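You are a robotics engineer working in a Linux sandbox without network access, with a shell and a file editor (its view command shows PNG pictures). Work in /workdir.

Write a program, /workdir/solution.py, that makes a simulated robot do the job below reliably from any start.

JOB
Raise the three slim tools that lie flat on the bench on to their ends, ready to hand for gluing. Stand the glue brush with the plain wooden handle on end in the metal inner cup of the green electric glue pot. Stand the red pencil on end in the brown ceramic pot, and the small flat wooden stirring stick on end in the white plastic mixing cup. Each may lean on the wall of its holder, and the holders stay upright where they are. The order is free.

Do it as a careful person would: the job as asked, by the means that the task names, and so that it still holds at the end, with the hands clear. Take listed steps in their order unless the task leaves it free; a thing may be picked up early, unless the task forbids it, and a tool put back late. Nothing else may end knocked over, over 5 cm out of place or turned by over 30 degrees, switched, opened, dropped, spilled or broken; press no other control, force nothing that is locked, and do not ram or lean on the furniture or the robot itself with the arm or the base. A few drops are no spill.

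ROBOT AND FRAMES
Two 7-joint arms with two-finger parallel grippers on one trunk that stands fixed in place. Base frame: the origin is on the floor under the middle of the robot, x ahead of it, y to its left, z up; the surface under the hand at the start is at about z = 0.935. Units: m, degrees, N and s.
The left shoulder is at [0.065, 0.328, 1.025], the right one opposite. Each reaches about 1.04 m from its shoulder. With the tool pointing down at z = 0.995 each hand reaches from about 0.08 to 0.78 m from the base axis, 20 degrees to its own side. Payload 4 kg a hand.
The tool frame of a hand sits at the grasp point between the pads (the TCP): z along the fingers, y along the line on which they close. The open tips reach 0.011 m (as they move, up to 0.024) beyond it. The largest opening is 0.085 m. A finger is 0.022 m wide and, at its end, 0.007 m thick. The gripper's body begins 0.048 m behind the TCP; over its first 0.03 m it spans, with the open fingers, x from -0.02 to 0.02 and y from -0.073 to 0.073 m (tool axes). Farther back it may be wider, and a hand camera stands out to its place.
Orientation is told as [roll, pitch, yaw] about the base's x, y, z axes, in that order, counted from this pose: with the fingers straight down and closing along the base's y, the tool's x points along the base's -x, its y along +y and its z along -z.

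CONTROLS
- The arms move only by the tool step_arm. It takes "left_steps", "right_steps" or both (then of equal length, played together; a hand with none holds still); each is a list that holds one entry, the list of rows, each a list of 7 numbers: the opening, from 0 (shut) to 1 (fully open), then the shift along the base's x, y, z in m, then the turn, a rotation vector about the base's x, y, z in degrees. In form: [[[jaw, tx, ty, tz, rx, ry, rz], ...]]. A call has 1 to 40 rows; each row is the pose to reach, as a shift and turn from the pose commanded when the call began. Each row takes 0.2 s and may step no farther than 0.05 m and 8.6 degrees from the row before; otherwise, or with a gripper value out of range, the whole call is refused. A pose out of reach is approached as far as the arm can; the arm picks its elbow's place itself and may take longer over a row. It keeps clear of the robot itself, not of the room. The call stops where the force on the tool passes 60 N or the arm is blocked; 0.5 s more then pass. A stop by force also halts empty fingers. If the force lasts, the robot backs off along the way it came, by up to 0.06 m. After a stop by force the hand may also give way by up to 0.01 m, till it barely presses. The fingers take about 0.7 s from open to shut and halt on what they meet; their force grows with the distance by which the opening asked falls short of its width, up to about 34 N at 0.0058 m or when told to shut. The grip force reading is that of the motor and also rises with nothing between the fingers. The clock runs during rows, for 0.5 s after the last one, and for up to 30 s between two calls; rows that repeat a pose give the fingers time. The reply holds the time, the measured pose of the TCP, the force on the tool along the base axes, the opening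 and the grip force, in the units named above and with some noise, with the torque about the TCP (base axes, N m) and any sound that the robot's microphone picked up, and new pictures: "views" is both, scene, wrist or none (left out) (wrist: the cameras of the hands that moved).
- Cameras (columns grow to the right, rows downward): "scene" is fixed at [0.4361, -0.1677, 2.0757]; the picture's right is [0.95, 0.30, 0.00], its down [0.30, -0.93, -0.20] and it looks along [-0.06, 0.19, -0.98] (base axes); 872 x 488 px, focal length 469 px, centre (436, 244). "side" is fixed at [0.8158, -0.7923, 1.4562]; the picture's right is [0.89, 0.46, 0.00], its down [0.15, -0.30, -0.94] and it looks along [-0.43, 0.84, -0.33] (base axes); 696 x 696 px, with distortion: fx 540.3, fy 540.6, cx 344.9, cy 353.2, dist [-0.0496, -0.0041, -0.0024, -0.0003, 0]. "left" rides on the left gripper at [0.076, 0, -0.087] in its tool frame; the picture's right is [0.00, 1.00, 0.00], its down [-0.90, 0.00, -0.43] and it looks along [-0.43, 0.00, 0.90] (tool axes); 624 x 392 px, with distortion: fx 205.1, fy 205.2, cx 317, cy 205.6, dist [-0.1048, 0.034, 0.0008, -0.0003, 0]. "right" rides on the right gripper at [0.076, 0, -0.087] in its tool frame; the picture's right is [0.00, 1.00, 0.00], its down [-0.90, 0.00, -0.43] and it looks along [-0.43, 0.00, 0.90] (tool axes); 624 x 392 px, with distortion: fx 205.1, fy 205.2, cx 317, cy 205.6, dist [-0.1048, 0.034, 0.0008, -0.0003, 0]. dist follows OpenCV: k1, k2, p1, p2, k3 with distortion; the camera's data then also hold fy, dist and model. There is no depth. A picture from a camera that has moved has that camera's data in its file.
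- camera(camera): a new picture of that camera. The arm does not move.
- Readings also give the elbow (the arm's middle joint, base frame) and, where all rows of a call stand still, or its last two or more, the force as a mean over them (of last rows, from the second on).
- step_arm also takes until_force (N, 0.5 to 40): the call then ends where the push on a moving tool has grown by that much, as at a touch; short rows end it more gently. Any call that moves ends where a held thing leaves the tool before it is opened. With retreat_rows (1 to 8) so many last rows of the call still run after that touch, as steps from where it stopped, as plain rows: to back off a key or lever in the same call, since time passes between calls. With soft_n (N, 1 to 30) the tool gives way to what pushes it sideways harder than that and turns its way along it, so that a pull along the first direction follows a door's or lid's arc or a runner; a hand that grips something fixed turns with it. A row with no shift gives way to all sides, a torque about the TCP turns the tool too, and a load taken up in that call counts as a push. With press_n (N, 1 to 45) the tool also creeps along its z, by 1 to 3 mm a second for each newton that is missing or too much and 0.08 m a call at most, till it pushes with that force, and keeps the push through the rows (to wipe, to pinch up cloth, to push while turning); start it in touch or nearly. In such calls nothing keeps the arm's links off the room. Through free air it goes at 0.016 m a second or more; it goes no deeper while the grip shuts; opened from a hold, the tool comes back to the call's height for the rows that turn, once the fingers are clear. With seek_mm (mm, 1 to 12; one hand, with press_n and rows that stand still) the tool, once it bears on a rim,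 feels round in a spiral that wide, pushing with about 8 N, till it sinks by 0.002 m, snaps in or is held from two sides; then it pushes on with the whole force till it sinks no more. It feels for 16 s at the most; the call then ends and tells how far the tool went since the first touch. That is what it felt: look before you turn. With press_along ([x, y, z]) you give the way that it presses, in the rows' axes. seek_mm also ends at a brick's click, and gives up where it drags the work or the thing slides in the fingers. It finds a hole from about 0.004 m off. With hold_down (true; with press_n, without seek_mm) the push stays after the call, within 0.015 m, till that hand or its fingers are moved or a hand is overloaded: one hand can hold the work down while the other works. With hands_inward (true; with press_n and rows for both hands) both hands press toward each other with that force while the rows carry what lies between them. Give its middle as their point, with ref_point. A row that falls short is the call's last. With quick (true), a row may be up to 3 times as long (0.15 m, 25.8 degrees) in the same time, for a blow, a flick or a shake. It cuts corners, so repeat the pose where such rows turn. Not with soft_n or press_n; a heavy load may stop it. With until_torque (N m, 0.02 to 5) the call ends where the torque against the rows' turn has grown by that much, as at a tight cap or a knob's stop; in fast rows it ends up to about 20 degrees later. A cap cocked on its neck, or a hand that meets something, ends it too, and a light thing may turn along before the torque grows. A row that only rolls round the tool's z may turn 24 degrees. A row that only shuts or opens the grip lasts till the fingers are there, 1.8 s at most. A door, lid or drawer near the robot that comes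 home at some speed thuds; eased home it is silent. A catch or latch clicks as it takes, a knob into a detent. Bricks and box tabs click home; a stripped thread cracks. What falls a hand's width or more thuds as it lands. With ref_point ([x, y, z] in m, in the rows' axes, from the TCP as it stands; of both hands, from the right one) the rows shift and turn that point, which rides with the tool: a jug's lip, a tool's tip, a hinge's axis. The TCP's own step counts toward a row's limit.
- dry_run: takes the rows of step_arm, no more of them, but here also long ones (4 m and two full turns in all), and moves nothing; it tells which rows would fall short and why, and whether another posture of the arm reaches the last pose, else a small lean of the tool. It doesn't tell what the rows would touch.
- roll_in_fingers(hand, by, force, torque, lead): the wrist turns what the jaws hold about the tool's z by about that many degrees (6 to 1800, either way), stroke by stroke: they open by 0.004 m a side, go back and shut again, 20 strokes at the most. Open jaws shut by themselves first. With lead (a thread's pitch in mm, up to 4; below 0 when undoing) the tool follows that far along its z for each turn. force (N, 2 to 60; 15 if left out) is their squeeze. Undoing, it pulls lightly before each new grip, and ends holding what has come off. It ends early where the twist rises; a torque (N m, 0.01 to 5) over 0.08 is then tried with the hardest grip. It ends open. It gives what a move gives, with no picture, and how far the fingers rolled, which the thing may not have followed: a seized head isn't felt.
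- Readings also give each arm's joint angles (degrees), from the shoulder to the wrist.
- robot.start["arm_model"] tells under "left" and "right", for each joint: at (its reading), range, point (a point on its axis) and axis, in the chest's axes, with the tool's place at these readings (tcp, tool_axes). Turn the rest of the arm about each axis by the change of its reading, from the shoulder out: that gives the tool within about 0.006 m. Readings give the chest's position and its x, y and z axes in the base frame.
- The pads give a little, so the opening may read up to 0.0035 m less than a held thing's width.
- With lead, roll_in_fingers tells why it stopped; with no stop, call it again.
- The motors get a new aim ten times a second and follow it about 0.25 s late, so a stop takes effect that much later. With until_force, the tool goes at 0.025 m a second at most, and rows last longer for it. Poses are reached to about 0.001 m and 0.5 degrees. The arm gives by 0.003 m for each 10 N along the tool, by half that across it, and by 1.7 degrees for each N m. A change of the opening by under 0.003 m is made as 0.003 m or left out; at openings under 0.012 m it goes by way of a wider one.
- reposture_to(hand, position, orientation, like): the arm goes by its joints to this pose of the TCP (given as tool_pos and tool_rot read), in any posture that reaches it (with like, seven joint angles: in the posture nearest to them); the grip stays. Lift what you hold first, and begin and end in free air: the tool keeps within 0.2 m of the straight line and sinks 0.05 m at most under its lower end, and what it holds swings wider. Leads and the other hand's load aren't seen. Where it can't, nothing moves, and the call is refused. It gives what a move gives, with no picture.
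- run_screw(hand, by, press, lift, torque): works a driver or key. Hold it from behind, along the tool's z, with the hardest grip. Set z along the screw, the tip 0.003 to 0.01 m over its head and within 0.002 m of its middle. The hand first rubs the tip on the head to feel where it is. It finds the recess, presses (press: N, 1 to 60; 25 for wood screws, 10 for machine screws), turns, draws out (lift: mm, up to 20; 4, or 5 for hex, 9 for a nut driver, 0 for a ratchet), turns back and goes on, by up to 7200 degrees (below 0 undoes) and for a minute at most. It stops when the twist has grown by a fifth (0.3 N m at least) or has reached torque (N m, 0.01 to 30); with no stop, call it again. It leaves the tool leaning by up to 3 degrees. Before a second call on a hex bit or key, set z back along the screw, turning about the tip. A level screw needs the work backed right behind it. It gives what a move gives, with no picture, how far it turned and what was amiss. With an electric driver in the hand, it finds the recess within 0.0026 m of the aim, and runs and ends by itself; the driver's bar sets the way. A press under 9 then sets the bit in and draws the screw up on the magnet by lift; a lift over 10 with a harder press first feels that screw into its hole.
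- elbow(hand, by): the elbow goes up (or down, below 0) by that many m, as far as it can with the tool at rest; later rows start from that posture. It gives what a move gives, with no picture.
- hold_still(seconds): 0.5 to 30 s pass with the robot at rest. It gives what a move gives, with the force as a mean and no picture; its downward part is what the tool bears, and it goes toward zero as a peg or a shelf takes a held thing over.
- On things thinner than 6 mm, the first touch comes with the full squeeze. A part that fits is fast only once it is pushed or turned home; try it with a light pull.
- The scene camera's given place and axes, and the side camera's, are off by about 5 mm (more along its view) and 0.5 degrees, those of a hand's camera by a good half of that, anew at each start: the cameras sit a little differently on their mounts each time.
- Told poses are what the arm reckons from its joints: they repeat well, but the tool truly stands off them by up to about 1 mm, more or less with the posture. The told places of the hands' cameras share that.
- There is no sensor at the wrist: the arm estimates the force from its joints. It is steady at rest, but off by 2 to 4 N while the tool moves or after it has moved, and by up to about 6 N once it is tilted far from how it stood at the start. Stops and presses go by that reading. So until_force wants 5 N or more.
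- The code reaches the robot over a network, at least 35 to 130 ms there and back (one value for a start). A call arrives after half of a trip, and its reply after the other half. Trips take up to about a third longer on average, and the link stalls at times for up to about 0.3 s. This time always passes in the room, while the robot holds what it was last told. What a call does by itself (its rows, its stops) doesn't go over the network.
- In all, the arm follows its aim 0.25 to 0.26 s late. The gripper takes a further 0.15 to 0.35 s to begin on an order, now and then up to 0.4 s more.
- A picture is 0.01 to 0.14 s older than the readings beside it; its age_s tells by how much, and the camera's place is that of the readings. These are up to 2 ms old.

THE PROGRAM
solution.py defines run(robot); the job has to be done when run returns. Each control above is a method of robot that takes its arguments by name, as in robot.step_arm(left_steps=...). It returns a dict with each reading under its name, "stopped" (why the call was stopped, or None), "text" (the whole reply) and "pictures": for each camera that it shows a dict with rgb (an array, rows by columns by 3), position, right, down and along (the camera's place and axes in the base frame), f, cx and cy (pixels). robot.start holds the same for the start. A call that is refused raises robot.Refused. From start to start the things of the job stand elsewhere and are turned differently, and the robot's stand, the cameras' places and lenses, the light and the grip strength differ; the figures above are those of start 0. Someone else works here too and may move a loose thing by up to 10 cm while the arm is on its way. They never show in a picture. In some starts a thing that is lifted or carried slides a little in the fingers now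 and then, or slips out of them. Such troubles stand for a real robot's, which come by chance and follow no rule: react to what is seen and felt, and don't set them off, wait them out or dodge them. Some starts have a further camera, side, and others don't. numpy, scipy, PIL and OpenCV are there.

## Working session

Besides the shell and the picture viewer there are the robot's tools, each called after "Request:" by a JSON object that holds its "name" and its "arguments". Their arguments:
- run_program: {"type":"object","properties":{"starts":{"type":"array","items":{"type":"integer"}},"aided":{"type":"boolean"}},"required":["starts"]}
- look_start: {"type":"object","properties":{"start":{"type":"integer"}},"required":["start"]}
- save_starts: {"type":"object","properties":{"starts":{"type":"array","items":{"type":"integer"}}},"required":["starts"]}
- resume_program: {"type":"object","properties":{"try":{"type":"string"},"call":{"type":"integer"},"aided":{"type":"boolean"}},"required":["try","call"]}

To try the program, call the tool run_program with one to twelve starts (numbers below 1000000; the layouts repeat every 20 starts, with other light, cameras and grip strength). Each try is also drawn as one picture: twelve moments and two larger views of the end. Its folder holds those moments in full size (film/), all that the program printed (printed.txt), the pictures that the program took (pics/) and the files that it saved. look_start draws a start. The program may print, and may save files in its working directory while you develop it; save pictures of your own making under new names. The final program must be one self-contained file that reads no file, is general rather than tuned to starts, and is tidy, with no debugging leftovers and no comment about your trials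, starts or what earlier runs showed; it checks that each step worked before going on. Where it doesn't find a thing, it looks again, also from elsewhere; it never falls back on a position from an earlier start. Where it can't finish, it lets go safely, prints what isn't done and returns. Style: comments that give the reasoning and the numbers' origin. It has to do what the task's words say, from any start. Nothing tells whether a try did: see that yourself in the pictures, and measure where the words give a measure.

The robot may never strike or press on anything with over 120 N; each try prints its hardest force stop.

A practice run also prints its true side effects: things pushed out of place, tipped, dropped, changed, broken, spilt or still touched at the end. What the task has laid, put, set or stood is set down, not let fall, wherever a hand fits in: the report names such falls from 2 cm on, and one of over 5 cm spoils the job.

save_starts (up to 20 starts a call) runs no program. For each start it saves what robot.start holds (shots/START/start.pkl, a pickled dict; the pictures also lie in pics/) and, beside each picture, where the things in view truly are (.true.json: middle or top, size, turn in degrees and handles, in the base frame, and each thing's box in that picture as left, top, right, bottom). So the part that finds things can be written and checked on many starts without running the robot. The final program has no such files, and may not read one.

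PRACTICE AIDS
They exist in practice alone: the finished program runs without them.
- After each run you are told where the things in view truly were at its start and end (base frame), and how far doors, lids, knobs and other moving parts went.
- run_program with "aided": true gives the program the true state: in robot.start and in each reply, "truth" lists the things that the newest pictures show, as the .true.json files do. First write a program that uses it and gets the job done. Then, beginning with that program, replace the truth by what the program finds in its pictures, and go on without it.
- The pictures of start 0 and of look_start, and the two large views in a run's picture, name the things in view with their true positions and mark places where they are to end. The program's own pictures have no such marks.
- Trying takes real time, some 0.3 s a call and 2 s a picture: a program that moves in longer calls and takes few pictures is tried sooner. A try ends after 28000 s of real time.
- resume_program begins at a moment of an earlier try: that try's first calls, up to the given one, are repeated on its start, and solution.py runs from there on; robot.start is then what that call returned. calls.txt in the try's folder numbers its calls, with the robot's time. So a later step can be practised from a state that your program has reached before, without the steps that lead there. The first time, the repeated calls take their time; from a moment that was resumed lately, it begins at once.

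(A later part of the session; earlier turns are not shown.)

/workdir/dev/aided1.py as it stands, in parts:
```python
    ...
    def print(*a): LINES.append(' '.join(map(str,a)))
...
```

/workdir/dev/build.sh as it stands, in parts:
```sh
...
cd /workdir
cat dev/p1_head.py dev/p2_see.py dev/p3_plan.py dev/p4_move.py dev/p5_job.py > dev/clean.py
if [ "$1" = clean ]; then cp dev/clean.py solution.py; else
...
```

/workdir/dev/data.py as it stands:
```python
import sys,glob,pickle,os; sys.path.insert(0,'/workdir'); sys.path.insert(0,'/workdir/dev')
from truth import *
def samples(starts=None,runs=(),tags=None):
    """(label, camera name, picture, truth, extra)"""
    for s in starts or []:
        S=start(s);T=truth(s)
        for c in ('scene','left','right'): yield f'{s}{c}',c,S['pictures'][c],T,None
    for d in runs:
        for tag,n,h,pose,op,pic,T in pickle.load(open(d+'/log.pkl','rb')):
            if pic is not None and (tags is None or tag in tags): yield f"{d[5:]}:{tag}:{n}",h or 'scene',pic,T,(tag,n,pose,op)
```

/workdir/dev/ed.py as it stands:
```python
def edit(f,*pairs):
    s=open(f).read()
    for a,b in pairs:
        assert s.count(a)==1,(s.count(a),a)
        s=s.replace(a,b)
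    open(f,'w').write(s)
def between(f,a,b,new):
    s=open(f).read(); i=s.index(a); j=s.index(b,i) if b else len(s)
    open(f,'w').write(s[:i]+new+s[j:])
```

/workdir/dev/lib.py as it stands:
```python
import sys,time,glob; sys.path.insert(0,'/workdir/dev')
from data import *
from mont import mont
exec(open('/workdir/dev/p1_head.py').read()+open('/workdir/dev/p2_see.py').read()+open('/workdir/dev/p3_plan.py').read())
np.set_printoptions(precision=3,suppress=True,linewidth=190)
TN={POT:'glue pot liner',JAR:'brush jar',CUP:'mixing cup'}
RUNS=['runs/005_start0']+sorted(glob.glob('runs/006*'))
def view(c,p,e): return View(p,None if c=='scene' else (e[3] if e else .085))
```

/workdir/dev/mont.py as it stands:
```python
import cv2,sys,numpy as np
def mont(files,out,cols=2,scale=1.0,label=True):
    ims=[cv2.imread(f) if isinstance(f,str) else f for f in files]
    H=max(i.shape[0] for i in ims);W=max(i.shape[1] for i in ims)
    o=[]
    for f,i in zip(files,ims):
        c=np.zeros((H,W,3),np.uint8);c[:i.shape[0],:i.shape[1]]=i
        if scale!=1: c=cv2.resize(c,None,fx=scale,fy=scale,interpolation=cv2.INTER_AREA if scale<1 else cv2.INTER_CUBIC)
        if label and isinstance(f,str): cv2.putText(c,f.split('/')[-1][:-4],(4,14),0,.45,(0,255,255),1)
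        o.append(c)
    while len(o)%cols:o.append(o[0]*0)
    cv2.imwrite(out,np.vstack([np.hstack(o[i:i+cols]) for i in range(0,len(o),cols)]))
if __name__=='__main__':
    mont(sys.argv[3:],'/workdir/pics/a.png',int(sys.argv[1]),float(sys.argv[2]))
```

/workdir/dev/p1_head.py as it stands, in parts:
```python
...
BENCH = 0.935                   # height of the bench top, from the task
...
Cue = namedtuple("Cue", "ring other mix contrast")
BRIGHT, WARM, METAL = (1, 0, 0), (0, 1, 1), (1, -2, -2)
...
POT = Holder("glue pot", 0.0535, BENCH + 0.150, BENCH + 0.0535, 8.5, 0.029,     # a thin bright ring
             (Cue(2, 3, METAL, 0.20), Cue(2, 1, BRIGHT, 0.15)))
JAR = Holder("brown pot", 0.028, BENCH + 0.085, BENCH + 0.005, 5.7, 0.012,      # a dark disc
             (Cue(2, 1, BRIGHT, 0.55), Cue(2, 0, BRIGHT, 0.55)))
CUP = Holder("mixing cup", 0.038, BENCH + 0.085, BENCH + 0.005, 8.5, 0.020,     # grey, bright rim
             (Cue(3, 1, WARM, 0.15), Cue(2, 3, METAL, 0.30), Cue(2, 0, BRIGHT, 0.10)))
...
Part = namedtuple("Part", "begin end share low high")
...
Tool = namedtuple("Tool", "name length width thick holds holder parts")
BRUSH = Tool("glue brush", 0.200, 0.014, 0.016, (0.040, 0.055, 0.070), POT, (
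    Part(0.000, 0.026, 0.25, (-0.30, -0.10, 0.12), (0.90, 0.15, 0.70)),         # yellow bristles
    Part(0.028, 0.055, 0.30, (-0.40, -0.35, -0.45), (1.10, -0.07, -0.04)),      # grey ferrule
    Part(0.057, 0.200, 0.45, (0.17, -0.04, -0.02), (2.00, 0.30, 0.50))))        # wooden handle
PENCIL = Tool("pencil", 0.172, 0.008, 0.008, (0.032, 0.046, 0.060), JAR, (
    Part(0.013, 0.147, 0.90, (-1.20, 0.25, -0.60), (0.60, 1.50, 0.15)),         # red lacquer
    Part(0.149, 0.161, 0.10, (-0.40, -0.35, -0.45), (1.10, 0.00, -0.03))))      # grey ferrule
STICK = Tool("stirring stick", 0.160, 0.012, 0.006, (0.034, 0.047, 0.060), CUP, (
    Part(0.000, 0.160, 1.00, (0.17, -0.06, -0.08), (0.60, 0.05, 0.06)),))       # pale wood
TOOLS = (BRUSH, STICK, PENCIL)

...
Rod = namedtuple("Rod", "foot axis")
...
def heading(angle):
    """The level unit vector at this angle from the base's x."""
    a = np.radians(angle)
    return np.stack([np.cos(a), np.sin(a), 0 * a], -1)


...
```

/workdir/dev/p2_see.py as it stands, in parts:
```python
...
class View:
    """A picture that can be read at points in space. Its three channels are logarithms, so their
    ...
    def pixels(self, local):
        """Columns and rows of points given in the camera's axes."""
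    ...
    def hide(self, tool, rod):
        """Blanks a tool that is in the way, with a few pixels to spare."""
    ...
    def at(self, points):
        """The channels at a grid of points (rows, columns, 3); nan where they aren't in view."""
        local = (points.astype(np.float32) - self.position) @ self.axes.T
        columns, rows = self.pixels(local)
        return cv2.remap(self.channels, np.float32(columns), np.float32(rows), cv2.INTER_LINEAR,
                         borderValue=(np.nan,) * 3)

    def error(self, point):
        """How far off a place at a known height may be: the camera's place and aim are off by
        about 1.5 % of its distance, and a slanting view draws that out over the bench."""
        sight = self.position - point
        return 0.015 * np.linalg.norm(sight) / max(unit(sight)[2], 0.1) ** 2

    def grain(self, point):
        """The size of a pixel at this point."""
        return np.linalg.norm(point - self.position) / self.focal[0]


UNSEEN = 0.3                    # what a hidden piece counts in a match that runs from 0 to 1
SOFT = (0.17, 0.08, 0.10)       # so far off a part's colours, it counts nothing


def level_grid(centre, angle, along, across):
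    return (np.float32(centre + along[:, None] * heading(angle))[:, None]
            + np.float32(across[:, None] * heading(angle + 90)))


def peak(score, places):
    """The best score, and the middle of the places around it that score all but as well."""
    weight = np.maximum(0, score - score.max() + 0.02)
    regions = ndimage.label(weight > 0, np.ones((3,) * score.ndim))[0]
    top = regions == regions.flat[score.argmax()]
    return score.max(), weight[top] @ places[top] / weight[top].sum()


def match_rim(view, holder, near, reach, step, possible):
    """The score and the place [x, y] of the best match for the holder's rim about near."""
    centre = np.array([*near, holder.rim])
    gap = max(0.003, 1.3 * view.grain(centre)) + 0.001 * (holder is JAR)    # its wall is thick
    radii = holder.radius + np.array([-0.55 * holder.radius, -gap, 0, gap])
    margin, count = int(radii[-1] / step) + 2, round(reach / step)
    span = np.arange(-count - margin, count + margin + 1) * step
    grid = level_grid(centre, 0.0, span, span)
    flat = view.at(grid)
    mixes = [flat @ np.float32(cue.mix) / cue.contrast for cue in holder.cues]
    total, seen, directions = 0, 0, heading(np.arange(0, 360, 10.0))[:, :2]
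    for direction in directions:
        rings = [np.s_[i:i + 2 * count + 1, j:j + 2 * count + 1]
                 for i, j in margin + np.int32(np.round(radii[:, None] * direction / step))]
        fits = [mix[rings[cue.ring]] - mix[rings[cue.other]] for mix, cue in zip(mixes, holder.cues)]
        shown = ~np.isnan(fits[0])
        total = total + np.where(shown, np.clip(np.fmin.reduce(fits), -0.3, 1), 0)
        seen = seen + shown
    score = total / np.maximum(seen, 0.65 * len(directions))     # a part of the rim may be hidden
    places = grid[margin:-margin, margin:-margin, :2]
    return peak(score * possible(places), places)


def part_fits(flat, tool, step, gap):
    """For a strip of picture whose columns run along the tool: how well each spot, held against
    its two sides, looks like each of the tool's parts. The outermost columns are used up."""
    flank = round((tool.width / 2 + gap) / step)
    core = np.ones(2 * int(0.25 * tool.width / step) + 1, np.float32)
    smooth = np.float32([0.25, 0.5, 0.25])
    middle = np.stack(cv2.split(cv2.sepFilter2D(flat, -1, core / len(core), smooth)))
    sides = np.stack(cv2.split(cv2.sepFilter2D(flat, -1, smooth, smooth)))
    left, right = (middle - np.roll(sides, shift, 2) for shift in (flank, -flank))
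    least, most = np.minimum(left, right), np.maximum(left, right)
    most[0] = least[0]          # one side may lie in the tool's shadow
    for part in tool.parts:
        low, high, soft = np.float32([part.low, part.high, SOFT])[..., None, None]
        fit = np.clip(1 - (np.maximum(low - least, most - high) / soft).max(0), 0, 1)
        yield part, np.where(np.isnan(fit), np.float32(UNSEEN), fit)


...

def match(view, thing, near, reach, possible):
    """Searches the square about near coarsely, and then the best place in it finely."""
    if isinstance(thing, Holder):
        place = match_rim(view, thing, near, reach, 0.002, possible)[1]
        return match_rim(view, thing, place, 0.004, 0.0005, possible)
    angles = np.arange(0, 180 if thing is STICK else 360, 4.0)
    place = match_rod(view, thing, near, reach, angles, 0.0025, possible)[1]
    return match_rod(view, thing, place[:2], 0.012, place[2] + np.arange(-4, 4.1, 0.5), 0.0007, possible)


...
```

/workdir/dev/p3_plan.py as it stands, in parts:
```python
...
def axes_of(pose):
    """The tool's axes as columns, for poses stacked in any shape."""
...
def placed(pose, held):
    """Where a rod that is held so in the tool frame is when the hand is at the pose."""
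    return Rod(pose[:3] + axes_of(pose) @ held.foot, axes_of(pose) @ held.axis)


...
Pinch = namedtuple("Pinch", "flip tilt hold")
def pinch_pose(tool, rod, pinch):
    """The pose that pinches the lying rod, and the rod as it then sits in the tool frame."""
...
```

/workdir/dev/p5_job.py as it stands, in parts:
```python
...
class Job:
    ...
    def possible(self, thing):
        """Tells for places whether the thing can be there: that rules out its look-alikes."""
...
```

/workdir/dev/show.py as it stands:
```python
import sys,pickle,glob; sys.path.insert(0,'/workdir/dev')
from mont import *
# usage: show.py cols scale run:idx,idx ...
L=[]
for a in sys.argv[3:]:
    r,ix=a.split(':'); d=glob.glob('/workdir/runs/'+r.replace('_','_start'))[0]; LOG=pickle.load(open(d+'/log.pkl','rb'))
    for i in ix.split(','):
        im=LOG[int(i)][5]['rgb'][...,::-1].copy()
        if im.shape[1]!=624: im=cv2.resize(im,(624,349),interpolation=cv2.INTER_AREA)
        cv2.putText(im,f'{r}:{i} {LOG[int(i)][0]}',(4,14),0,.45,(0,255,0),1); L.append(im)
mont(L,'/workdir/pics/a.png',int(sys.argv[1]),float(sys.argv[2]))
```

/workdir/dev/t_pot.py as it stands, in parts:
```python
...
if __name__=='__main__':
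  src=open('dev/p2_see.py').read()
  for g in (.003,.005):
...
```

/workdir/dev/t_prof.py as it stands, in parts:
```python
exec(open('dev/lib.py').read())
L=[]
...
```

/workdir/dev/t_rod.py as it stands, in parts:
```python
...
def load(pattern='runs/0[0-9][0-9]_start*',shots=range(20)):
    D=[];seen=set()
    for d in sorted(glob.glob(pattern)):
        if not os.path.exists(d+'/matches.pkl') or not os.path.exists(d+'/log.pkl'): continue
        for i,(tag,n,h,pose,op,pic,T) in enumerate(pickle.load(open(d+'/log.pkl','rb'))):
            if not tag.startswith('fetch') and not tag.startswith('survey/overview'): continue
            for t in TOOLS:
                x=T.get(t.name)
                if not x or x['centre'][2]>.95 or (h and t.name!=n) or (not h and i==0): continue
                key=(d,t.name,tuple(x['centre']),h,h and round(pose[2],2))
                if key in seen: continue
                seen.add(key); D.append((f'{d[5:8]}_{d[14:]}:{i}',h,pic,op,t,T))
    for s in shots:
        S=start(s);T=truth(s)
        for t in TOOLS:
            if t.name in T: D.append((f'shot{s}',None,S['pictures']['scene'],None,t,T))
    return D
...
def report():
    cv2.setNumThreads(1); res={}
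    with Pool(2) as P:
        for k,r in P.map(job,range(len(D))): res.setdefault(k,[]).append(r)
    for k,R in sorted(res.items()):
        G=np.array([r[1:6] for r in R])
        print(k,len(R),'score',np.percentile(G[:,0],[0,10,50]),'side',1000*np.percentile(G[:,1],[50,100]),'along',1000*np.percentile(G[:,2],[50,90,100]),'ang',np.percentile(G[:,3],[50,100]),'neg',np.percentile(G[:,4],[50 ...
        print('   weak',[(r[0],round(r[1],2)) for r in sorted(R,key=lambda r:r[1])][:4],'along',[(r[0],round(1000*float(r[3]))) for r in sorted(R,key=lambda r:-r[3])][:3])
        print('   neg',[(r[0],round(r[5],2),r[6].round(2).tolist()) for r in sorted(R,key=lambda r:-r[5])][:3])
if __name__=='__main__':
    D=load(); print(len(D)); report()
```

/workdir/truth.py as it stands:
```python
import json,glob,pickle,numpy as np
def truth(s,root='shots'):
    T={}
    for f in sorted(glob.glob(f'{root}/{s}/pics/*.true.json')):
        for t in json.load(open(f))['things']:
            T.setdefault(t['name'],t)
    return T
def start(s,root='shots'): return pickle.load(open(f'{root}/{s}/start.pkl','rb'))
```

```bash
cd /workdir && cp -r dev dev_bak_008 && python3 - <<'E'
import sys; sys.path.insert(0,'dev')
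from ed import *
between('dev/p2_see.py','def part_fits','def match(view', '''def part_fits(flat, bench, tool, step, gap):
    """For a strip of picture whose columns run along the tool: how well each spot, held against
    its two sides, looks like each of the tool's parts. The outermost columns are used up."""
    flank = round((tool.width / 2 + gap) / step)
    core = np.ones(2 * round(0.003 / step) + 1, np.float32)     # wider than a glint on lacquer
    smooth = np.float32([0.25, 0.5, 0.25])
    middle = np.stack(cv2.split(cv2.sepFilter2D(flat, -1, core / len(core), smooth)))
    sides = np.stack(cv2.split(cv2.sepFilter2D(flat, -1, smooth, smooth)))
    # A tool may overhang the bench's edge. Where something else is beside it, the bench stands in.
    bench = bench[:, None, None]
    foreign = (np.abs(sides - bench) > np.float32(BENCH_SPREAD)[:, None, None]).any(0)
    sides = np.where(foreign, bench, sides)
    left, right = (middle - np.roll(sides, shift, 2) for shift in (flank, -flank))
    for difference in (left, right):
        difference[0] += 2.5 * difference[2]    # knots and shade darken wood, but make it yellower
    least, most = np.minimum(left, right), np.maximum(left, right)
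    most[0] = least[0]          # one side may lie in the tool's shadow
    # With the bench on one side only, a bright strip may be no more than the edge itself.
    trust = 1 - np.float32(0.4) * (np.roll(foreign, flank, 1) ^ np.roll(foreign, -flank, 1))
    for part in tool.parts:
        low, high, soft = np.float32([part.low, part.high, SOFT])[..., None, None]
        fit = trust * np.clip(1 - (np.maximum(low - least, most - high) / soft).max(0), 0, 1)
        yield part, np.where(np.isnan(fit), np.float32(UNSEEN), fit)


def match_rod(view, tool, near, reach, angles, step, possible):
    """The score and [x, y of the middle, angle from foot to top] of the lying tool's best match."""
    centre = np.array([*near, BENCH + 0.7 * tool.thick])
    gap, pace = max(0.003, 1.3 * view.grain(centre)), 2 * step      # pace: along the tool
    half, beyond = round(tool.length / 2 / pace), round(0.016 / pace)
    count, margin = round(reach / pace), round((tool.width / 2 + gap) / step)
    along = np.arange(-count - half - beyond, count + half + beyond + 1) * pace
    across = np.arange(-2 * count - margin, 2 * count + margin + 1) * step
    bench, scores, places = view.bench_colour(centre), [], []
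    for angle in angles:
        grid, score = level_grid(centre, angle, along, across), 0
        for part, fit in part_fits(view.at(grid), bench, tool, step, gap):
            first, last = (beyond + round(2 * half * at / tool.length) for at in (part.begin, part.end))
            # What runs on beyond a part's end is something longer, like a piano key.
            windows = [(first, last, 1.0), (first - beyond, first, -0.2), (last, last + beyond, -0.2)]
            sums = np.cumsum(fit[:, margin:-margin], 0)
            for a, b, weight in windows:
                mean = (sums[b:][:2 * count + 1] - sums[a:][:2 * count + 1]) / (b - a)
                score = score + part.share * weight * mean
        place = grid[half + beyond:-half - beyond, margin:-margin]
        place[..., 2] = angle
        scores.append(score * possible(place[..., :2]))
        places.append(place)
    return peak(np.array(scores), np.array(places))


''')
edit('dev/p2_see.py',('''    def error(self, point):''','''    def bench_colour(self, centre):
        """The bench's channels about this point: of what is there, it is the brighter half."""
        span = np.linspace(-0.12, 0.12, 25)
        colours = self.at(level_grid(centre, 0.0, span, span)).reshape(-1, 3)
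        colours = colours[~np.isnan(colours[:, 0])]
        if not len(colours):
            return np.zeros(3, np.float32)
        return np.median(colours[colours[:, 0] >= np.median(colours[:, 0])], 0)

    def error(self, point):'''),
('''SOFT = (0.17, 0.08, 0.10)       # so far off a part's colours, it counts nothing
''','''SOFT = (0.22, 0.08, 0.10)       # so far off a part's colours, it counts nothing
BENCH_SPREAD = (0.8, 0.15, 0.18)    # so far the bench's own channels vary, with shadows
'''))
between('dev/p1_head.py','BRUSH = Tool','TOOLS =','''BRUSH = Tool("glue brush", 0.200, 0.014, 0.016, (0.040, 0.055, 0.070), POT, (
    Part(0.000, 0.026, 0.25, (0.20, -0.10, 0.12), (2.50, 0.15, 0.70)),          # yellow bristles
    Part(0.028, 0.055, 0.30, (-1.40, -0.35, -0.45), (1.00, -0.07, -0.04)),      # grey ferrule
    Part(0.057, 0.200, 0.45, (0.25, -0.04, -0.02), (3.00, 0.30, 0.50))))        # wooden handle
PENCIL = Tool("pencil", 0.172, 0.008, 0.008, (0.032, 0.046, 0.060), JAR, (
    Part(0.013, 0.147, 0.90, (-2.00, 0.20, -0.60), (0.70, 1.50, 0.15)),         # red lacquer
    Part(0.149, 0.161, 0.10, (-1.00, -0.35, -0.45), (1.00, -0.05, -0.02))))     # grey ferrule
STICK = Tool("stirring stick", 0.160, 0.012, 0.006, (0.034, 0.047, 0.060), CUP, (
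    Part(0.000, 0.160, 1.00, (0.24, -0.06, -0.06), (0.75, 0.10, 0.16)),))       # pale wood
''')
E
sed -i 's/r\[6\].round(2).tolist()/np.float64(r[6]).round(2).tolist()/' dev/t_rod.py; time python3 dev/t_rod.py
```

```text
173
('glue brush', 'scene') 26 score [0.865 0.931 0.945] side [ 6.034 17.756] along [ 7.004 12.647 14.013] ang [0.41  1.215] neg [0.415 0.508 0.546]
   weak [('shot1', 0.87), ('shot7', 0.93), ('shot8', 0.93), ('shot19', 0.93)] along [('shot15', 14), ('shot13', 13), ('shot2', 13)]
   neg [('shot18', 0.55, [0.29, 0.07, 29.51]), ('shot9', 0.53, [0.32, 0.23, 356.06]), ('shot6', 0.51, [0.54, 0.13, 270.09])]
('glue brush', 'wrist') 25 score [0.514 0.781 0.911] side [2.469 5.415] along [3.275 5.165 5.841] ang [0.258 2.2  ] neg [0.472 0.511 0.528]
   weak [('008_17:4', 0.51), ('008_13:17', 0.77), ('008_12:5', 0.77), ('008_13:26', 0.79)] along [('008_16:4', 6), ('008_6:5', 5), ('008_6:4', 5)]
   neg [('008_13:26', 0.53, [0.31, 0.25, 169.94]), ('008_13:35', 0.51, [0.31, 0.25, 170.5]), ('008_13:44', 0.51, [0.31, 0.26, 169.62])]
('pencil', 'scene') 29 score [0.525 0.798 0.963] side [ 4.211 18.453] along [ 6.261 12.653 15.156] ang [0.529 2.144] neg [0.245 0.307 0.339]
   weak [('shot17', 0.52), ('shot12', 0.72), ('shot7', 0.79), ('008_12:9', 0.8)] along [('shot2', 15), ('shot12', 14), ('008_12:9', 13)]
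   neg [('shot6', 0.34, [0.51, -0.36, 352.92]), ('008_6:9', 0.33, [0.51, -0.36, 352.83]), ('shot15', 0.31, [0.31, -0.36, 2.33])]
('pencil', 'wrist') 18 score [0.716 0.746 0.932] side [1.785 6.129] along [ 2.807 16.28  35.99 ] ang [0.703 1.947] neg [0.315 0.364 0.397]
   weak [('008_17:70', 0.72), ('008_14:19', 0.72), ('008_11:16', 0.76), ('008_14:20', 0.77)] along [('008_11:16', 36), ('008_17:70', 24), ('008_14:19', 13)]
   neg [('008_14:37', 0.4, [0.28, -0.29, 200.21]), ('008_14:20', 0.38, [0.28, -0.28, 198.31]), ('008_14:36', 0.36, [0.27, -0.29, 199.31])]
('stirring stick', 'scene') 39 score [0.728 0.837 0.891] side [ 6.981 15.268] along [ 2.643 12.174 16.711] ang [0.498 1.624] neg [0.314 0.545 0.576]
   weak [('008_6:9', 0.73), ('008_17:17', 0.82), ('shot6', 0.83), ('shot17', 0.83)] along [('008_15:9', 17), ('shot15', 17), ('shot6', 16)]
   neg [('008_16:20', 0.58, [0.17, -0.47, 89.27]), ('008_16:28', 0.56, [0.17, -0.48, 91.0]), ('008_16:35', 0.55, [0.17, -0.47, 91.07])]
('stirring stick', 'wrist') 36 score [0.755 0.857 0.934] side [0.562 3.443] along [ 0.688  1.88  18.55 ] ang [0.389 1.595] neg [0.301 0.339 0.361]
   weak [('008_17:19', 0.76), ('008_16:11', 0.83), ('008_14:11', 0.83), ('008_16:18', 0.86)] along [('008_14:11', 19), ('008_17:19', 6), ('008_17:18', 3)]
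   neg [('008_16:11', 0.36, [0.14, -0.08, 14.8]), ('008_6:11', 0.35, [0.31, -0.05, 67.29]), ('008_16:22', 0.34, [0.17, -0.08, 16.86])]
real	1m24.921s
user	2m23.099s
sys	0m5.949s
```

```bash
cd /workdir && python3 - <<'E' 2>/dev/null
exec(open('dev/lib.py').read())
L=[]
for r,i in (('008_start11',16),('008_start17',70),('008_start14',19),('008_start17',71)):
    tag,n,h,pose,op,pic,T=pickle.load(open(f'runs/{r}/log.pkl','rb'))[i]; x=T[n]; v=View(pic,op)
    c=np.array(x['centre']); c[2]=BENCH+.0056
    g=level_grid(c,x['yaw'],np.arange(-.11,.11,.0005),np.arange(-.015,.015,.0005))
    col,row=v.pixels((g-v.position)@v.axes.T)
    im=cv2.remap(pic['rgb'],np.float32(col),np.float32(row),cv2.INTER_LINEAR)
    L.append(cv2.resize(np.swapaxes(im,0,1)[...,::-1],None,fx=3,fy=3))
    f=v.at(g)-v.bench_colour(c)
    for k in (150,220,300): print(r,i,k,(100*f[k,10:50:2,1]).round().astype(int),(100*f[k,10:50:2,0]).round().astype(int))
cv2.imwrite('pics/a.png',np.vstack(L))
E
```

```text
008_start11 16 150 [ 0  0  0  0  4 18 53 72 79 80 84 83 59 19  4  3  2  0  0  0] [-12 -15 -20 -21 -23 -39 -60 -56 -55 -54 -60 -71 -59 -26 -19 -17 -16 -11  -6  -3]
008_start11 16 220 [ 2  2  1  2  4 15 47 65 73 71 76 89 65 26  7  3  3  2  4  3] [-25 -28 -34 -41 -45 -60 -86 -64 -59 -57 -61 -80 -67 -41 -35 -36 -32 -28 -27 -26]
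008_start11 16 300 [  0  -1   1   2   4   9   7 -10 -15 -15 -11  11  54  34   9   3   3   5   6   4] [-22 -22 -25 -33 -41 -53 -38  30  42  42  39   2 -77 -56 -33 -34 -35 -37 -35 -33]
008_start17 70 150 [ 1  1  1  1  1  2  4 12 35 62 76 81 83 80 74 41 18  7  2  0] [-13 -16 -17 -18 -19 -21 -22 -27 -54 -72 -68 -63 -63 -70 -81 -54 -32 -22 -21 -21]
008_start17 70 220 [ 0  0  1  2  1  2  6 16 43 61 66 68 68 69 62 31 12  4  2  1] [-14 -16 -18 -21 -22 -23 -27 -37 -66 -68 -54 -49 -54 -69 -80 -51 -30 -23 -22 -21]
008_start17 70 300 [ 0  1  1  1  1  3  6 16 22 13  5  6 12 30 42 25  8  3  1  1] [-16 -18 -20 -22 -23 -24 -29 -45 -47  -3  28  30  14 -36 -71 -51 -25 -21 -21 -21]
008_start14 19 150 [ 1  1  2  2  2  2  1  0  0  3  9 25 53 65 72 75 77 76 56 26] [-10 -10 -11 -12 -16 -18 -23 -25 -28 -29 -31 -41 -58 -51 -49 -50 -56 -68 -62 -32]
008_start14 19 220 [ 0  0  1  1  1  1 -1 -1  0  1  6 23 45 51 55 56 67 85 64 21] [ -4  -6  -9 -11 -12 -17 -21 -25 -29 -29 -32 -44 -52 -35 -26 -25 -44 -77 -70 -24]
008_start14 19 300 [ 2  3  3  4  4  2  2  2  2  4  7 22 36 28 23 23 34 60 60 26] [-22 -22 -24 -24 -25 -27 -31 -35 -36 -34 -35 -56 -56 -15   4   5 -11 -50 -62 -34]
008_start17 71 150 [ 2  2  2  1  2  2  3 10 36 65 80 82 82 86 74 38 10  2  2  2] [-21 -20 -21 -24 -25 -28 -32 -38 -60 -71 -70 -66 -69 -84 -91 -63 -38 -36 -36 -34]
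008_start17 71 220 [ 1  0  0  1  1  1  1 12 39 58 66 68 69 85 73 30  6  1  2  2] [-13 -13 -15 -18 -21 -22 -23 -33 -59 -58 -53 -54 -56 -87 -90 -55 -37 -35 -32 -24]
008_start17 71 300 [ 1  1  1  1  1  1  4 16 21  9  6  6 20 64 57 19  4  1  2  2] [-11 -13 -16 -19 -22 -27 -31 -46 -31  17  26  28   1 -71 -72 -43 -38 -35 -29 -24]
```

View /workdir/pics/a.png

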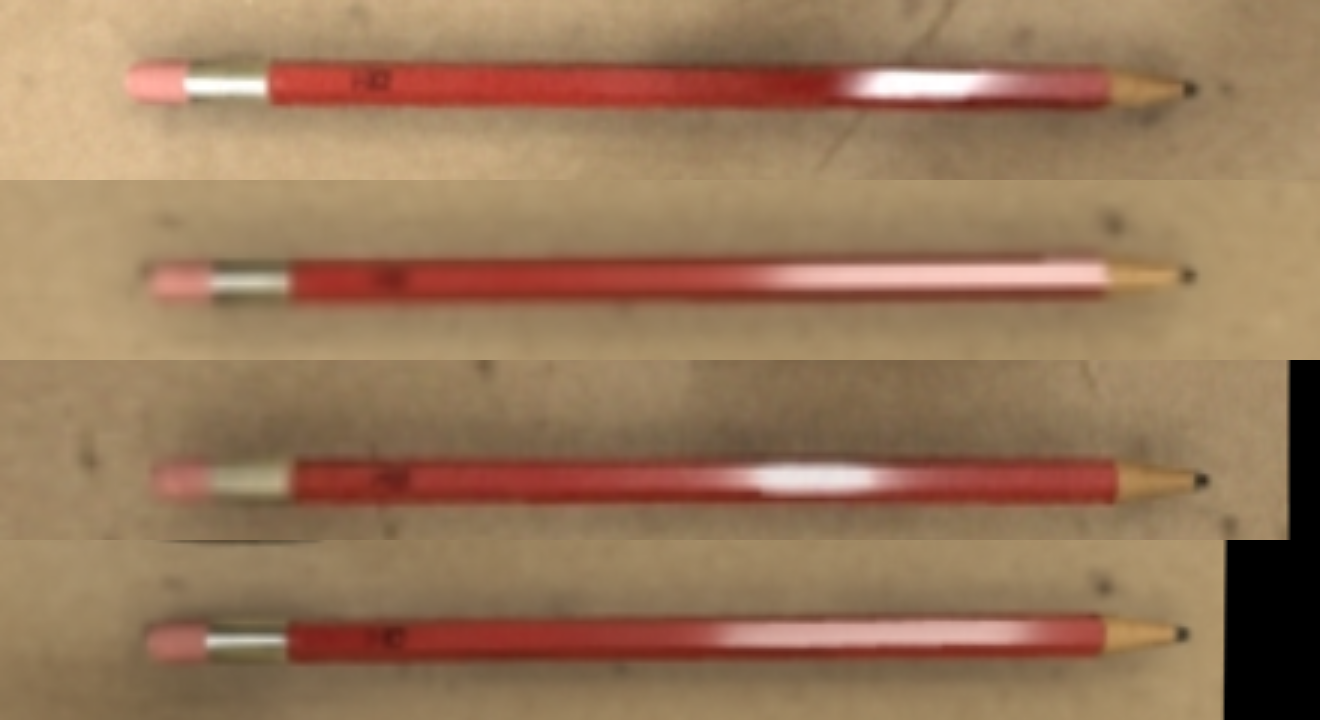

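```bash
cd /workdir && python3 - <<'E'
import sys; sys.path.insert(0,'dev')
from ed import *
edit('dev/p2_see.py',('''    core = np.ones(2 * round(0.003 / step) + 1, np.float32)     # wider than a glint on lacquer
''','''    core = np.ones(2 * round(0.25 * tool.width / step) + 1, np.float32)
'''),('''    # A tool may overhang''','''    if tool is PENCIL:          # a glint may whiten its top facet, but not those beside it
        middle[1] = cv2.dilate(sides[1], np.ones((1, 2 * round(0.003 / step) + 1), np.uint8))
    # A tool may overhang'''))
between('dev/p1_head.py','PENCIL = Tool','STICK =','''PENCIL = Tool("pencil", 0.175, 0.008, 0.008, (0.032, 0.046, 0.060), JAR, (
    Part(0.014, 0.151, 0.90, (-2.00, 0.30, -0.60), (0.90, 1.50, 0.15)),         # red lacquer
    Part(0.153, 0.164, 0.10, (-1.00, -0.35, -0.45), (1.00, 0.00, -0.04))))      # grey ferrule
''')
E
python3 -c "
import sys; sys.path.insert(0,'.')
from truth import *
print([truth(s)['pencil']['size'] for s in range(6) if 'pencil' in truth(s)])"; time python3 dev/t_rod.py
```

```text
[[0.172, 0.008, 0.008], [0.172, 0.008, 0.008], [0.172, 0.008, 0.008], [0.172, 0.008, 0.008], [0.172, 0.008, 0.008], [0.172, 0.008, 0.008]]
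173
('glue brush', 'scene') 26 score [0.866 0.934 0.946] side [ 6.046 17.713] along [ 6.989 12.555 14.042] ang [0.38  1.138] neg [0.414 0.503 0.541]
   weak [('shot1', 0.87), ('shot7', 0.92), ('shot8', 0.93), ('shot17', 0.94)] along [('shot15', 14), ('shot13', 13), ('shot2', 13)]
   neg [('shot18', 0.54, [0.29, 0.07, 29.57]), ('shot9', 0.54, [0.32, 0.23, 355.08]), ('shot6', 0.51, [0.54, 0.13, 270.17])]
('glue brush', 'wrist') 25 score [0.513 0.777 0.911] side [2.452 5.204] along [3.186 5.107 5.691] ang [0.273 2.157] neg [0.47  0.507 0.525]
   weak [('008_17:4', 0.51), ('008_13:17', 0.77), ('008_12:5', 0.77), ('008_13:35', 0.79)] along [('008_16:4', 6), ('008_6:5', 5), ('008_6:4', 5)]
   neg [('008_13:26', 0.52, [0.31, 0.25, 169.89]), ('008_13:35', 0.51, [0.31, 0.25, 170.51]), ('008_13:44', 0.51, [0.31, 0.26, 169.61])]
('pencil', 'scene') 29 score [0.368 0.732 0.982] side [ 3.942 18.85 ] along [ 6.772 13.168 26.411] ang [0.398 3.458] neg [0.263 0.308 0.348]
   weak [('shot17', 0.37), ('shot10', 0.66), ('shot12', 0.67), ('008_17:11', 0.75)] along [('shot7', 26), ('shot12', 16), ('shot8', 14)]
   neg [('shot6', 0.35, [0.51, -0.36, 353.38]), ('008_6:9', 0.34, [0.51, -0.36, 353.4]), ('shot15', 0.31, [0.31, -0.36, 2.4])]
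('pencil', 'wrist') 18 score [0.74  0.814 0.955] side [1.861 5.504] along [ 3.035  8.238 23.434] ang [0.427 2.089] neg [0.321 0.354 0.367]
   weak [('008_17:70', 0.74), ('008_14:20', 0.78), ('008_11:15', 0.83), ('008_14:37', 0.83)] along [('008_17:70', 23), ('008_17:71', 10), ('008_14:37', 7)]
   neg [('008_14:36', 0.37, [0.27, -0.29, 200.28]), ('008_6:17', 0.36, [0.49, -0.41, 323.54]), ('008_14:37', 0.35, [0.42, -0.27, 352.85])]
('stirring stick', 'scene') 39 score [0.728 0.837 0.891] side [ 6.981 15.268] along [ 2.643 12.174 16.711] ang [0.498 1.624] neg [0.314 0.545 0.576]
   weak [('008_6:9', 0.73), ('008_17:17', 0.82), ('shot6', 0.83), ('shot17', 0.83)] along [('008_15:9', 17), ('shot15', 17), ('shot6', 16)]
   neg [('008_16:20', 0.58, [0.17, -0.47, 89.27]), ('008_16:28', 0.56, [0.17, -0.48, 91.0]), ('008_16:35', 0.55, [0.17, -0.47, 91.07])]
('stirring stick', 'wrist') 36 score [0.755 0.857 0.934] side [0.562 3.443] along [ 0.688  1.88  18.55 ] ang [0.389 1.595] neg [0.301 0.339 0.361]
   weak [('008_17:19', 0.76), ('008_16:11', 0.83), ('008_14:11', 0.83), ('008_16:18', 0.86)] along [('008_14:11', 19), ('008_17:19', 6), ('008_17:18', 3)]
   neg [('008_16:11', 0.36, [0.14, -0.08, 14.8]), ('008_6:11', 0.35, [0.31, -0.05, 67.29]), ('008_16:22', 0.34, [0.17, -0.08, 16.86])]<string>:217: RuntimeWarning: overflow encountered in divide
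<string>:217: RuntimeWarning: overflow encountered in divide

real	1m34.375s
user	2m43.903s
sys	0m7.153s
```

```bash
cd /workdir && python3 - <<'E'
import sys; sys.path.insert(0,'dev')
from ed import *
edit('dev/p2_see.py',('''        middle[1] = cv2.dilate(sides[1], np.ones((1, 2 * round(0.003 / step) + 1), np.uint8))
''','''        across = np.ones((1, 2 * round(0.003 / step) + 1), np.uint8)
        middle[1] = cv2.dilate(np.nan_to_num(flat[..., 1]), across)
'''))
between('dev/p1_head.py','PENCIL = Tool','STICK =','''PENCIL = Tool("pencil", 0.172, 0.008, 0.008, (0.032, 0.046, 0.060), JAR, (
    Part(0.012, 0.149, 0.90, (-2.00, 0.22, -0.60), (0.90, 1.50, 0.20)),         # red lacquer
    Part(0.151, 0.162, 0.10, (-1.00, -0.35, -0.45), (1.00, 0.02, -0.04))))      # grey ferrule
''')
E
time python3 dev/t_rod.py | grep -A2 pencil
```

```text
('pencil', 'scene') 29 score [0.755 0.842 0.982] side [ 4.267 19.169] along [ 6.736 13.665 27.432] ang [0.345 2.4  ] neg [0.268 0.355 0.468]
   weak [('shot17', 0.76), ('shot12', 0.78), ('008_12:9', 0.84), ('shot7', 0.84)] along [('shot7', 27), ('shot12', 16), ('shot8', 14)]
   neg [('shot7', 0.47, [0.22, 0.08, 87.0]), ('shot16', 0.43, [0.16, -0.02, 268.8]), ('008_16:9', 0.39, [0.16, -0.01, 269.62])]
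('pencil', 'wrist') 18 score [0.779 0.868 0.982] side [1.761 5.813] along [2.329 3.865 8.077] ang [0.213 1.202] neg [0.333 0.377 0.405]
   weak [('008_14:20', 0.78), ('008_14:37', 0.83), ('008_6:17', 0.88), ('008_11:16', 0.94)] along [('008_14:37', 8), ('008_6:16', 4), ('008_6:17', 4)]
   neg [('008_14:37', 0.4, [0.28, -0.29, 200.93]), ('008_14:20', 0.39, [0.3, -0.28, 23.1]), ('008_14:36', 0.37, [0.27, -0.29, 200.32])]
real	1m30.832s
user	2m40.954s
sys	0m7.364s
```

```bash
cd /workdir && grep 'glue pot' runs/008_start13/lines.txt | head -14 | cut -c1-150; python3 dev/show.py 3 0.8 008_13:6,7,8 008_14:6,1 008_16:6 008_17:8 008_15:6 008_11:6
```

```text
   6.4    match 0 survey/overview/find glue pot 0.86 [0.734 0.155] err 10
  13.8    match 1 survey/locate/scan/find glue pot 0.48 [0.723 0.148] err 3
  15.6    match 2 survey/locate/scan/find glue pot 0.30 [0.721 0.147] err 5
  18.1    match 3 survey/locate/scan/find glue pot 0.17 [0.526 0.223] err 212
  24.3    match 4 survey/locate/scan/find glue pot 0.21 [ 0.555 -0.271] err 454
  26.9    match 5 survey/locate/scan/find glue pot 0.15 [ 0.665 -0.461] err 614
  32.3    match 6 survey/locate/scan/find glue pot -0.00 [0.442 0.206] err 289
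  39.8    match 7 survey/locate/scan/find glue pot 0.07 [ 0.55  -0.021] err 245
  43.3    match 8 survey/locate/scan/find glue pot 0.10 [ 0.51  -0.455] err 642
  46.0    match 9 survey/locate/scan/find glue pot -0.00 [ 0.235 -0.4  ] err 737
  49.1    match 10 survey/locate/scan/find glue pot 0.11 [ 0.443 -0.331] err 557
  55.6    match 11 survey/locate/scan/find glue pot -0.05 [0.412 0.185] err 315
  58.5    match 12 survey/locate/scan/find glue pot 0.01 [0.418 0.293] err 339
  58.5 !!PRINT The glue brush: the glue pot isn't found.
```

View /workdir/pics/a.png

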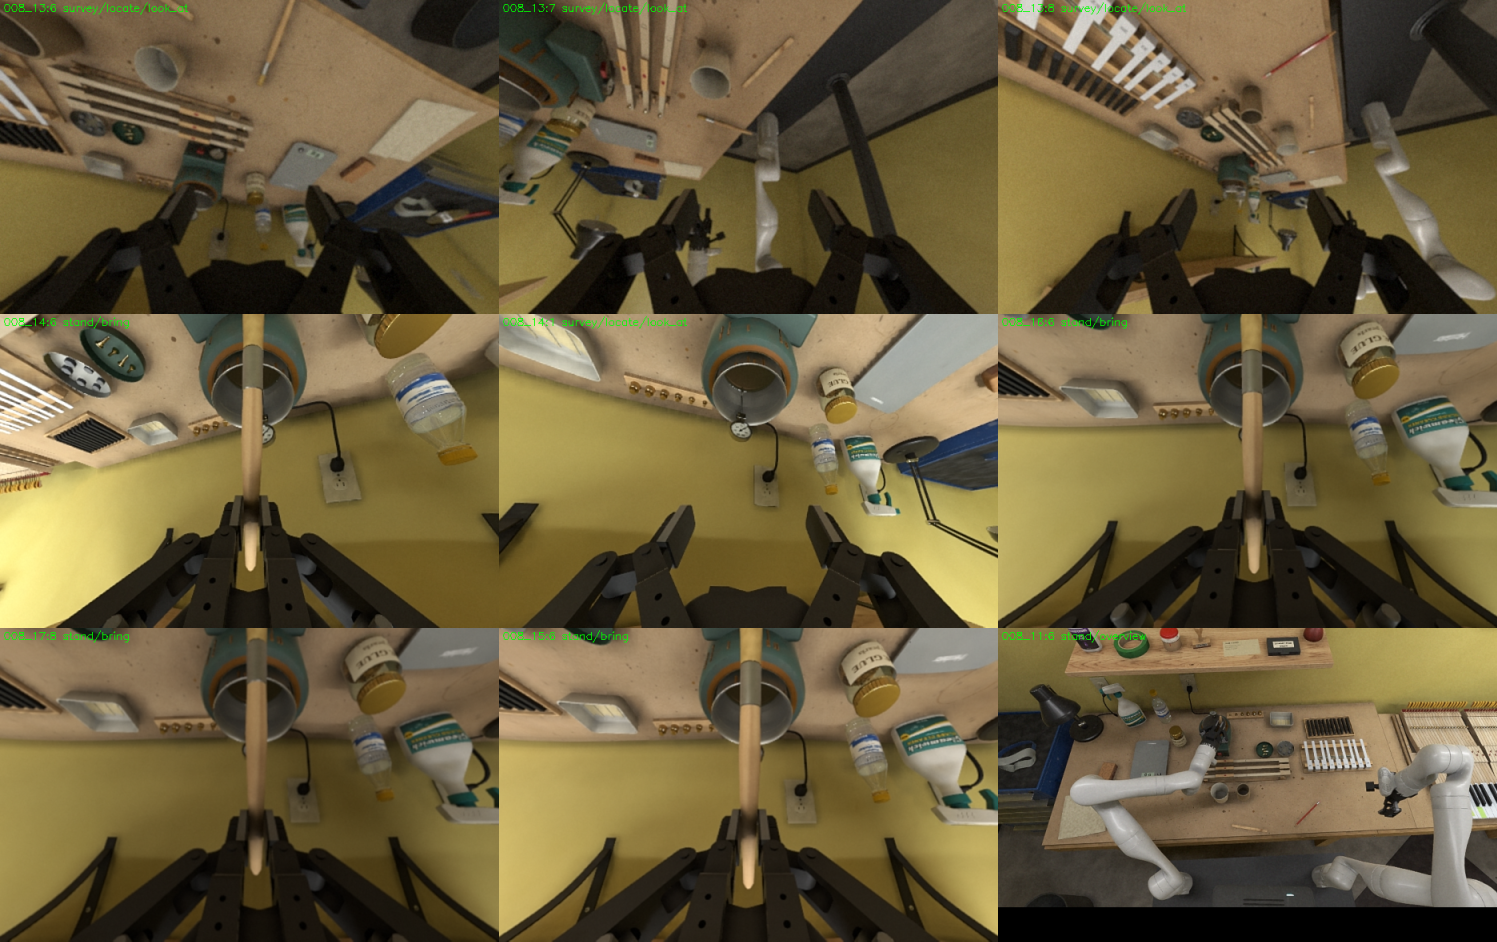

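```bash
cd /workdir && cat > dev/t_pot.py <<'E'
exec(open('dev/lib.py').read())
al=lambda p:True
D=[]
for d in sorted(glob.glob('runs/0[0-9][0-9]_*')):
  k=0
  if not os.path.exists(d+'/matches.pkl'): continue
  for i,(tag,n,h,pose,op,pic,T) in enumerate(pickle.load(open(d+'/log.pkl','rb'))):
    c=np.array(T[TN[POT]]['centre'][:2]) if TN[POT] in T else None
    if h and c is not None and np.linalg.norm(c-pose[:2])<.25 and ('bring' in tag or 'locate' in tag) and k<3:
        v=View(pic,op); k+=1
        if 'bring' in tag:
            t=BRUSH; cc=(np.array(T[n]['centre'])-pose[:3])@axes_of(pose)
            best=min([pinch_pose(t,Rod(np.zeros(3),heading(0.)),Pinch(0,a,b))[1] for a in (0,15,30) for b in t.holds],key=lambda r:np.linalg.norm(r.foot+r.axis*t.length/2-cc))
            v.hide(t,placed(pose,best))
        D.append((f'{d[5:]}:{i}',v,c,.2))
for l,cam,p,T,e in samples(range(60)):
    if cam=='scene' and TN[POT] in T: D.append((l,View(p),np.array(T[TN[POT]]['centre'][:2]),.4))
def ev(H):
    o=[]
    for l,v,c,r in D:
        s,p=match(v,H,c,.03,al); f,fp=match(v,H,c,r,lambda p:(np.linalg.norm(p-c,axis=-1)>.04)&(p[...,0]>.4)); o.append((s,f,np.linalg.norm(p-c),r,*fp))
    o=np.array(o); w=o[:,3]<.3; lab=np.array([d[0] for d in D])
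    return (f'wrist pos {np.percentile(o[w,0],[0,10,50])} {lab[w][o[w,0].argmin()]} neg {o[w,1].max():.2f} err {1000*np.percentile(o[w,2],[50,100])} | scene pos {np.percentile(o[~w,0],[0,10,50])} {lab[~w][o[~w,0].argmin()]} neg {o[~w,1].max():.2f} at {o[~w][o[~w,1].argmax(),4:]} err {1000*np.percentile(o[~w,2],[50,100])}')
if __name__=='__main__':
  src=open('dev/p2_see.py').read()
  for g in (.003,.004,.005):
    exec(src.replace("gap = max(0.003, 1.3 * view.grain(centre)) +",f"gap = max({g}, 1.3 * view.grain(centre)) +"))
    for cues in ((Cue(2,3,METAL,.2),Cue(2,1,BRIGHT,.15)),(Cue(2,3,METAL,.15),Cue(2,1,BRIGHT,.10))):
        print(g,[tuple(c) for c in cues][1:],ev(POT._replace(cues=cues)))
  for rr,dz in ((.072,.04),(.075,.06),(.07,.03)):
   for thr in (-.05,-.1):
    fr=[]
    for l,v,c,r in D:
        x=v.at((np.array([*c,POT.rim-dz])+rr*heading(np.arange(0,360,10.)))[None])[0]; x=x[~np.isnan(x[:,0])]
        fr.append((x[:,1]<thr).mean())
    fr=np.array(fr); w=np.array([d[3]<.3 for d in D]); print(rr,dz,thr,np.percentile(fr[w],[0,10,50]),np.percentile(fr[~w],[0,10,50]))
E
time python3 dev/t_pot.py
```

```text
0.003 [(2, 1, (1, 0, 0), 0.15)] wrist pos [0.302 0.456 0.626] 008_start13:2 neg 0.25 err [3.245 8.078] | scene pos [0.384 0.694 0.857] 29scene neg 0.39 at [0.83  0.535] err [ 8.049 21.043]
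0.003 [(2, 1, (1, 0, 0), 0.1)] wrist pos [0.354 0.519 0.656] 008_start13:2 neg 0.29 err [2.804 8.078] | scene pos [0.402 0.713 0.876] 29scene neg 0.42 at [0.83  0.535] err [ 8.027 21.069]
0.004 [(2, 1, (1, 0, 0), 0.15)] wrist pos [0.389 0.55  0.692] 008_start13:2 neg 0.29 err [3.62  8.134] | scene pos [0.4   0.696 0.859] 29scene neg 0.43 at [0.83  0.535] err [ 7.877 20.97 ]
0.004 [(2, 1, (1, 0, 0), 0.1)] wrist pos [0.451 0.584 0.715] 008_start13:2 neg 0.34 err [3.529 8.138] | scene pos [0.429 0.715 0.877] 29scene neg 0.45 at [0.83  0.535] err [ 7.94  20.911]
0.005 [(2, 1, (1, 0, 0), 0.15)] wrist pos [0.487 0.56  0.717] 008_start13:2 neg 0.31 err [3.355 8.054] | scene pos [0.479 0.661 0.848] 29scene neg 0.55 at [0.965 0.454] err [ 7.898 20.716]
0.005 [(2, 1, (1, 0, 0), 0.1)] wrist pos [0.53  0.583 0.741] 008_start6:6 neg 0.37 err [3.503 8.001] | scene pos [0.504 0.679 0.866] 29scene neg 0.58 at [0.965 0.454] err [ 7.804 20.713]
0.072 0.04 -0.05 [0.343 0.394 0.5  ] [0.083 0.167 0.389]
0.072 0.04 -0.1 [0.25  0.291 0.4  ] [0.    0.056 0.264]
0.075 0.06 -0.05 [0.25  0.294 0.382] [0.139 0.247 0.361]
0.075 0.06 -0.1 [0.176 0.194 0.278] [0.    0.081 0.25 ]
0.07 0.03 -0.05 [0.444 0.472 0.514] [0.028 0.136 0.333]
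0.07 0.03 -0.1 [0.278 0.322 0.4  ] [0.    0.056 0.222]
real	0m23.643s
user	0m23.668s
sys	0m0.634s
```

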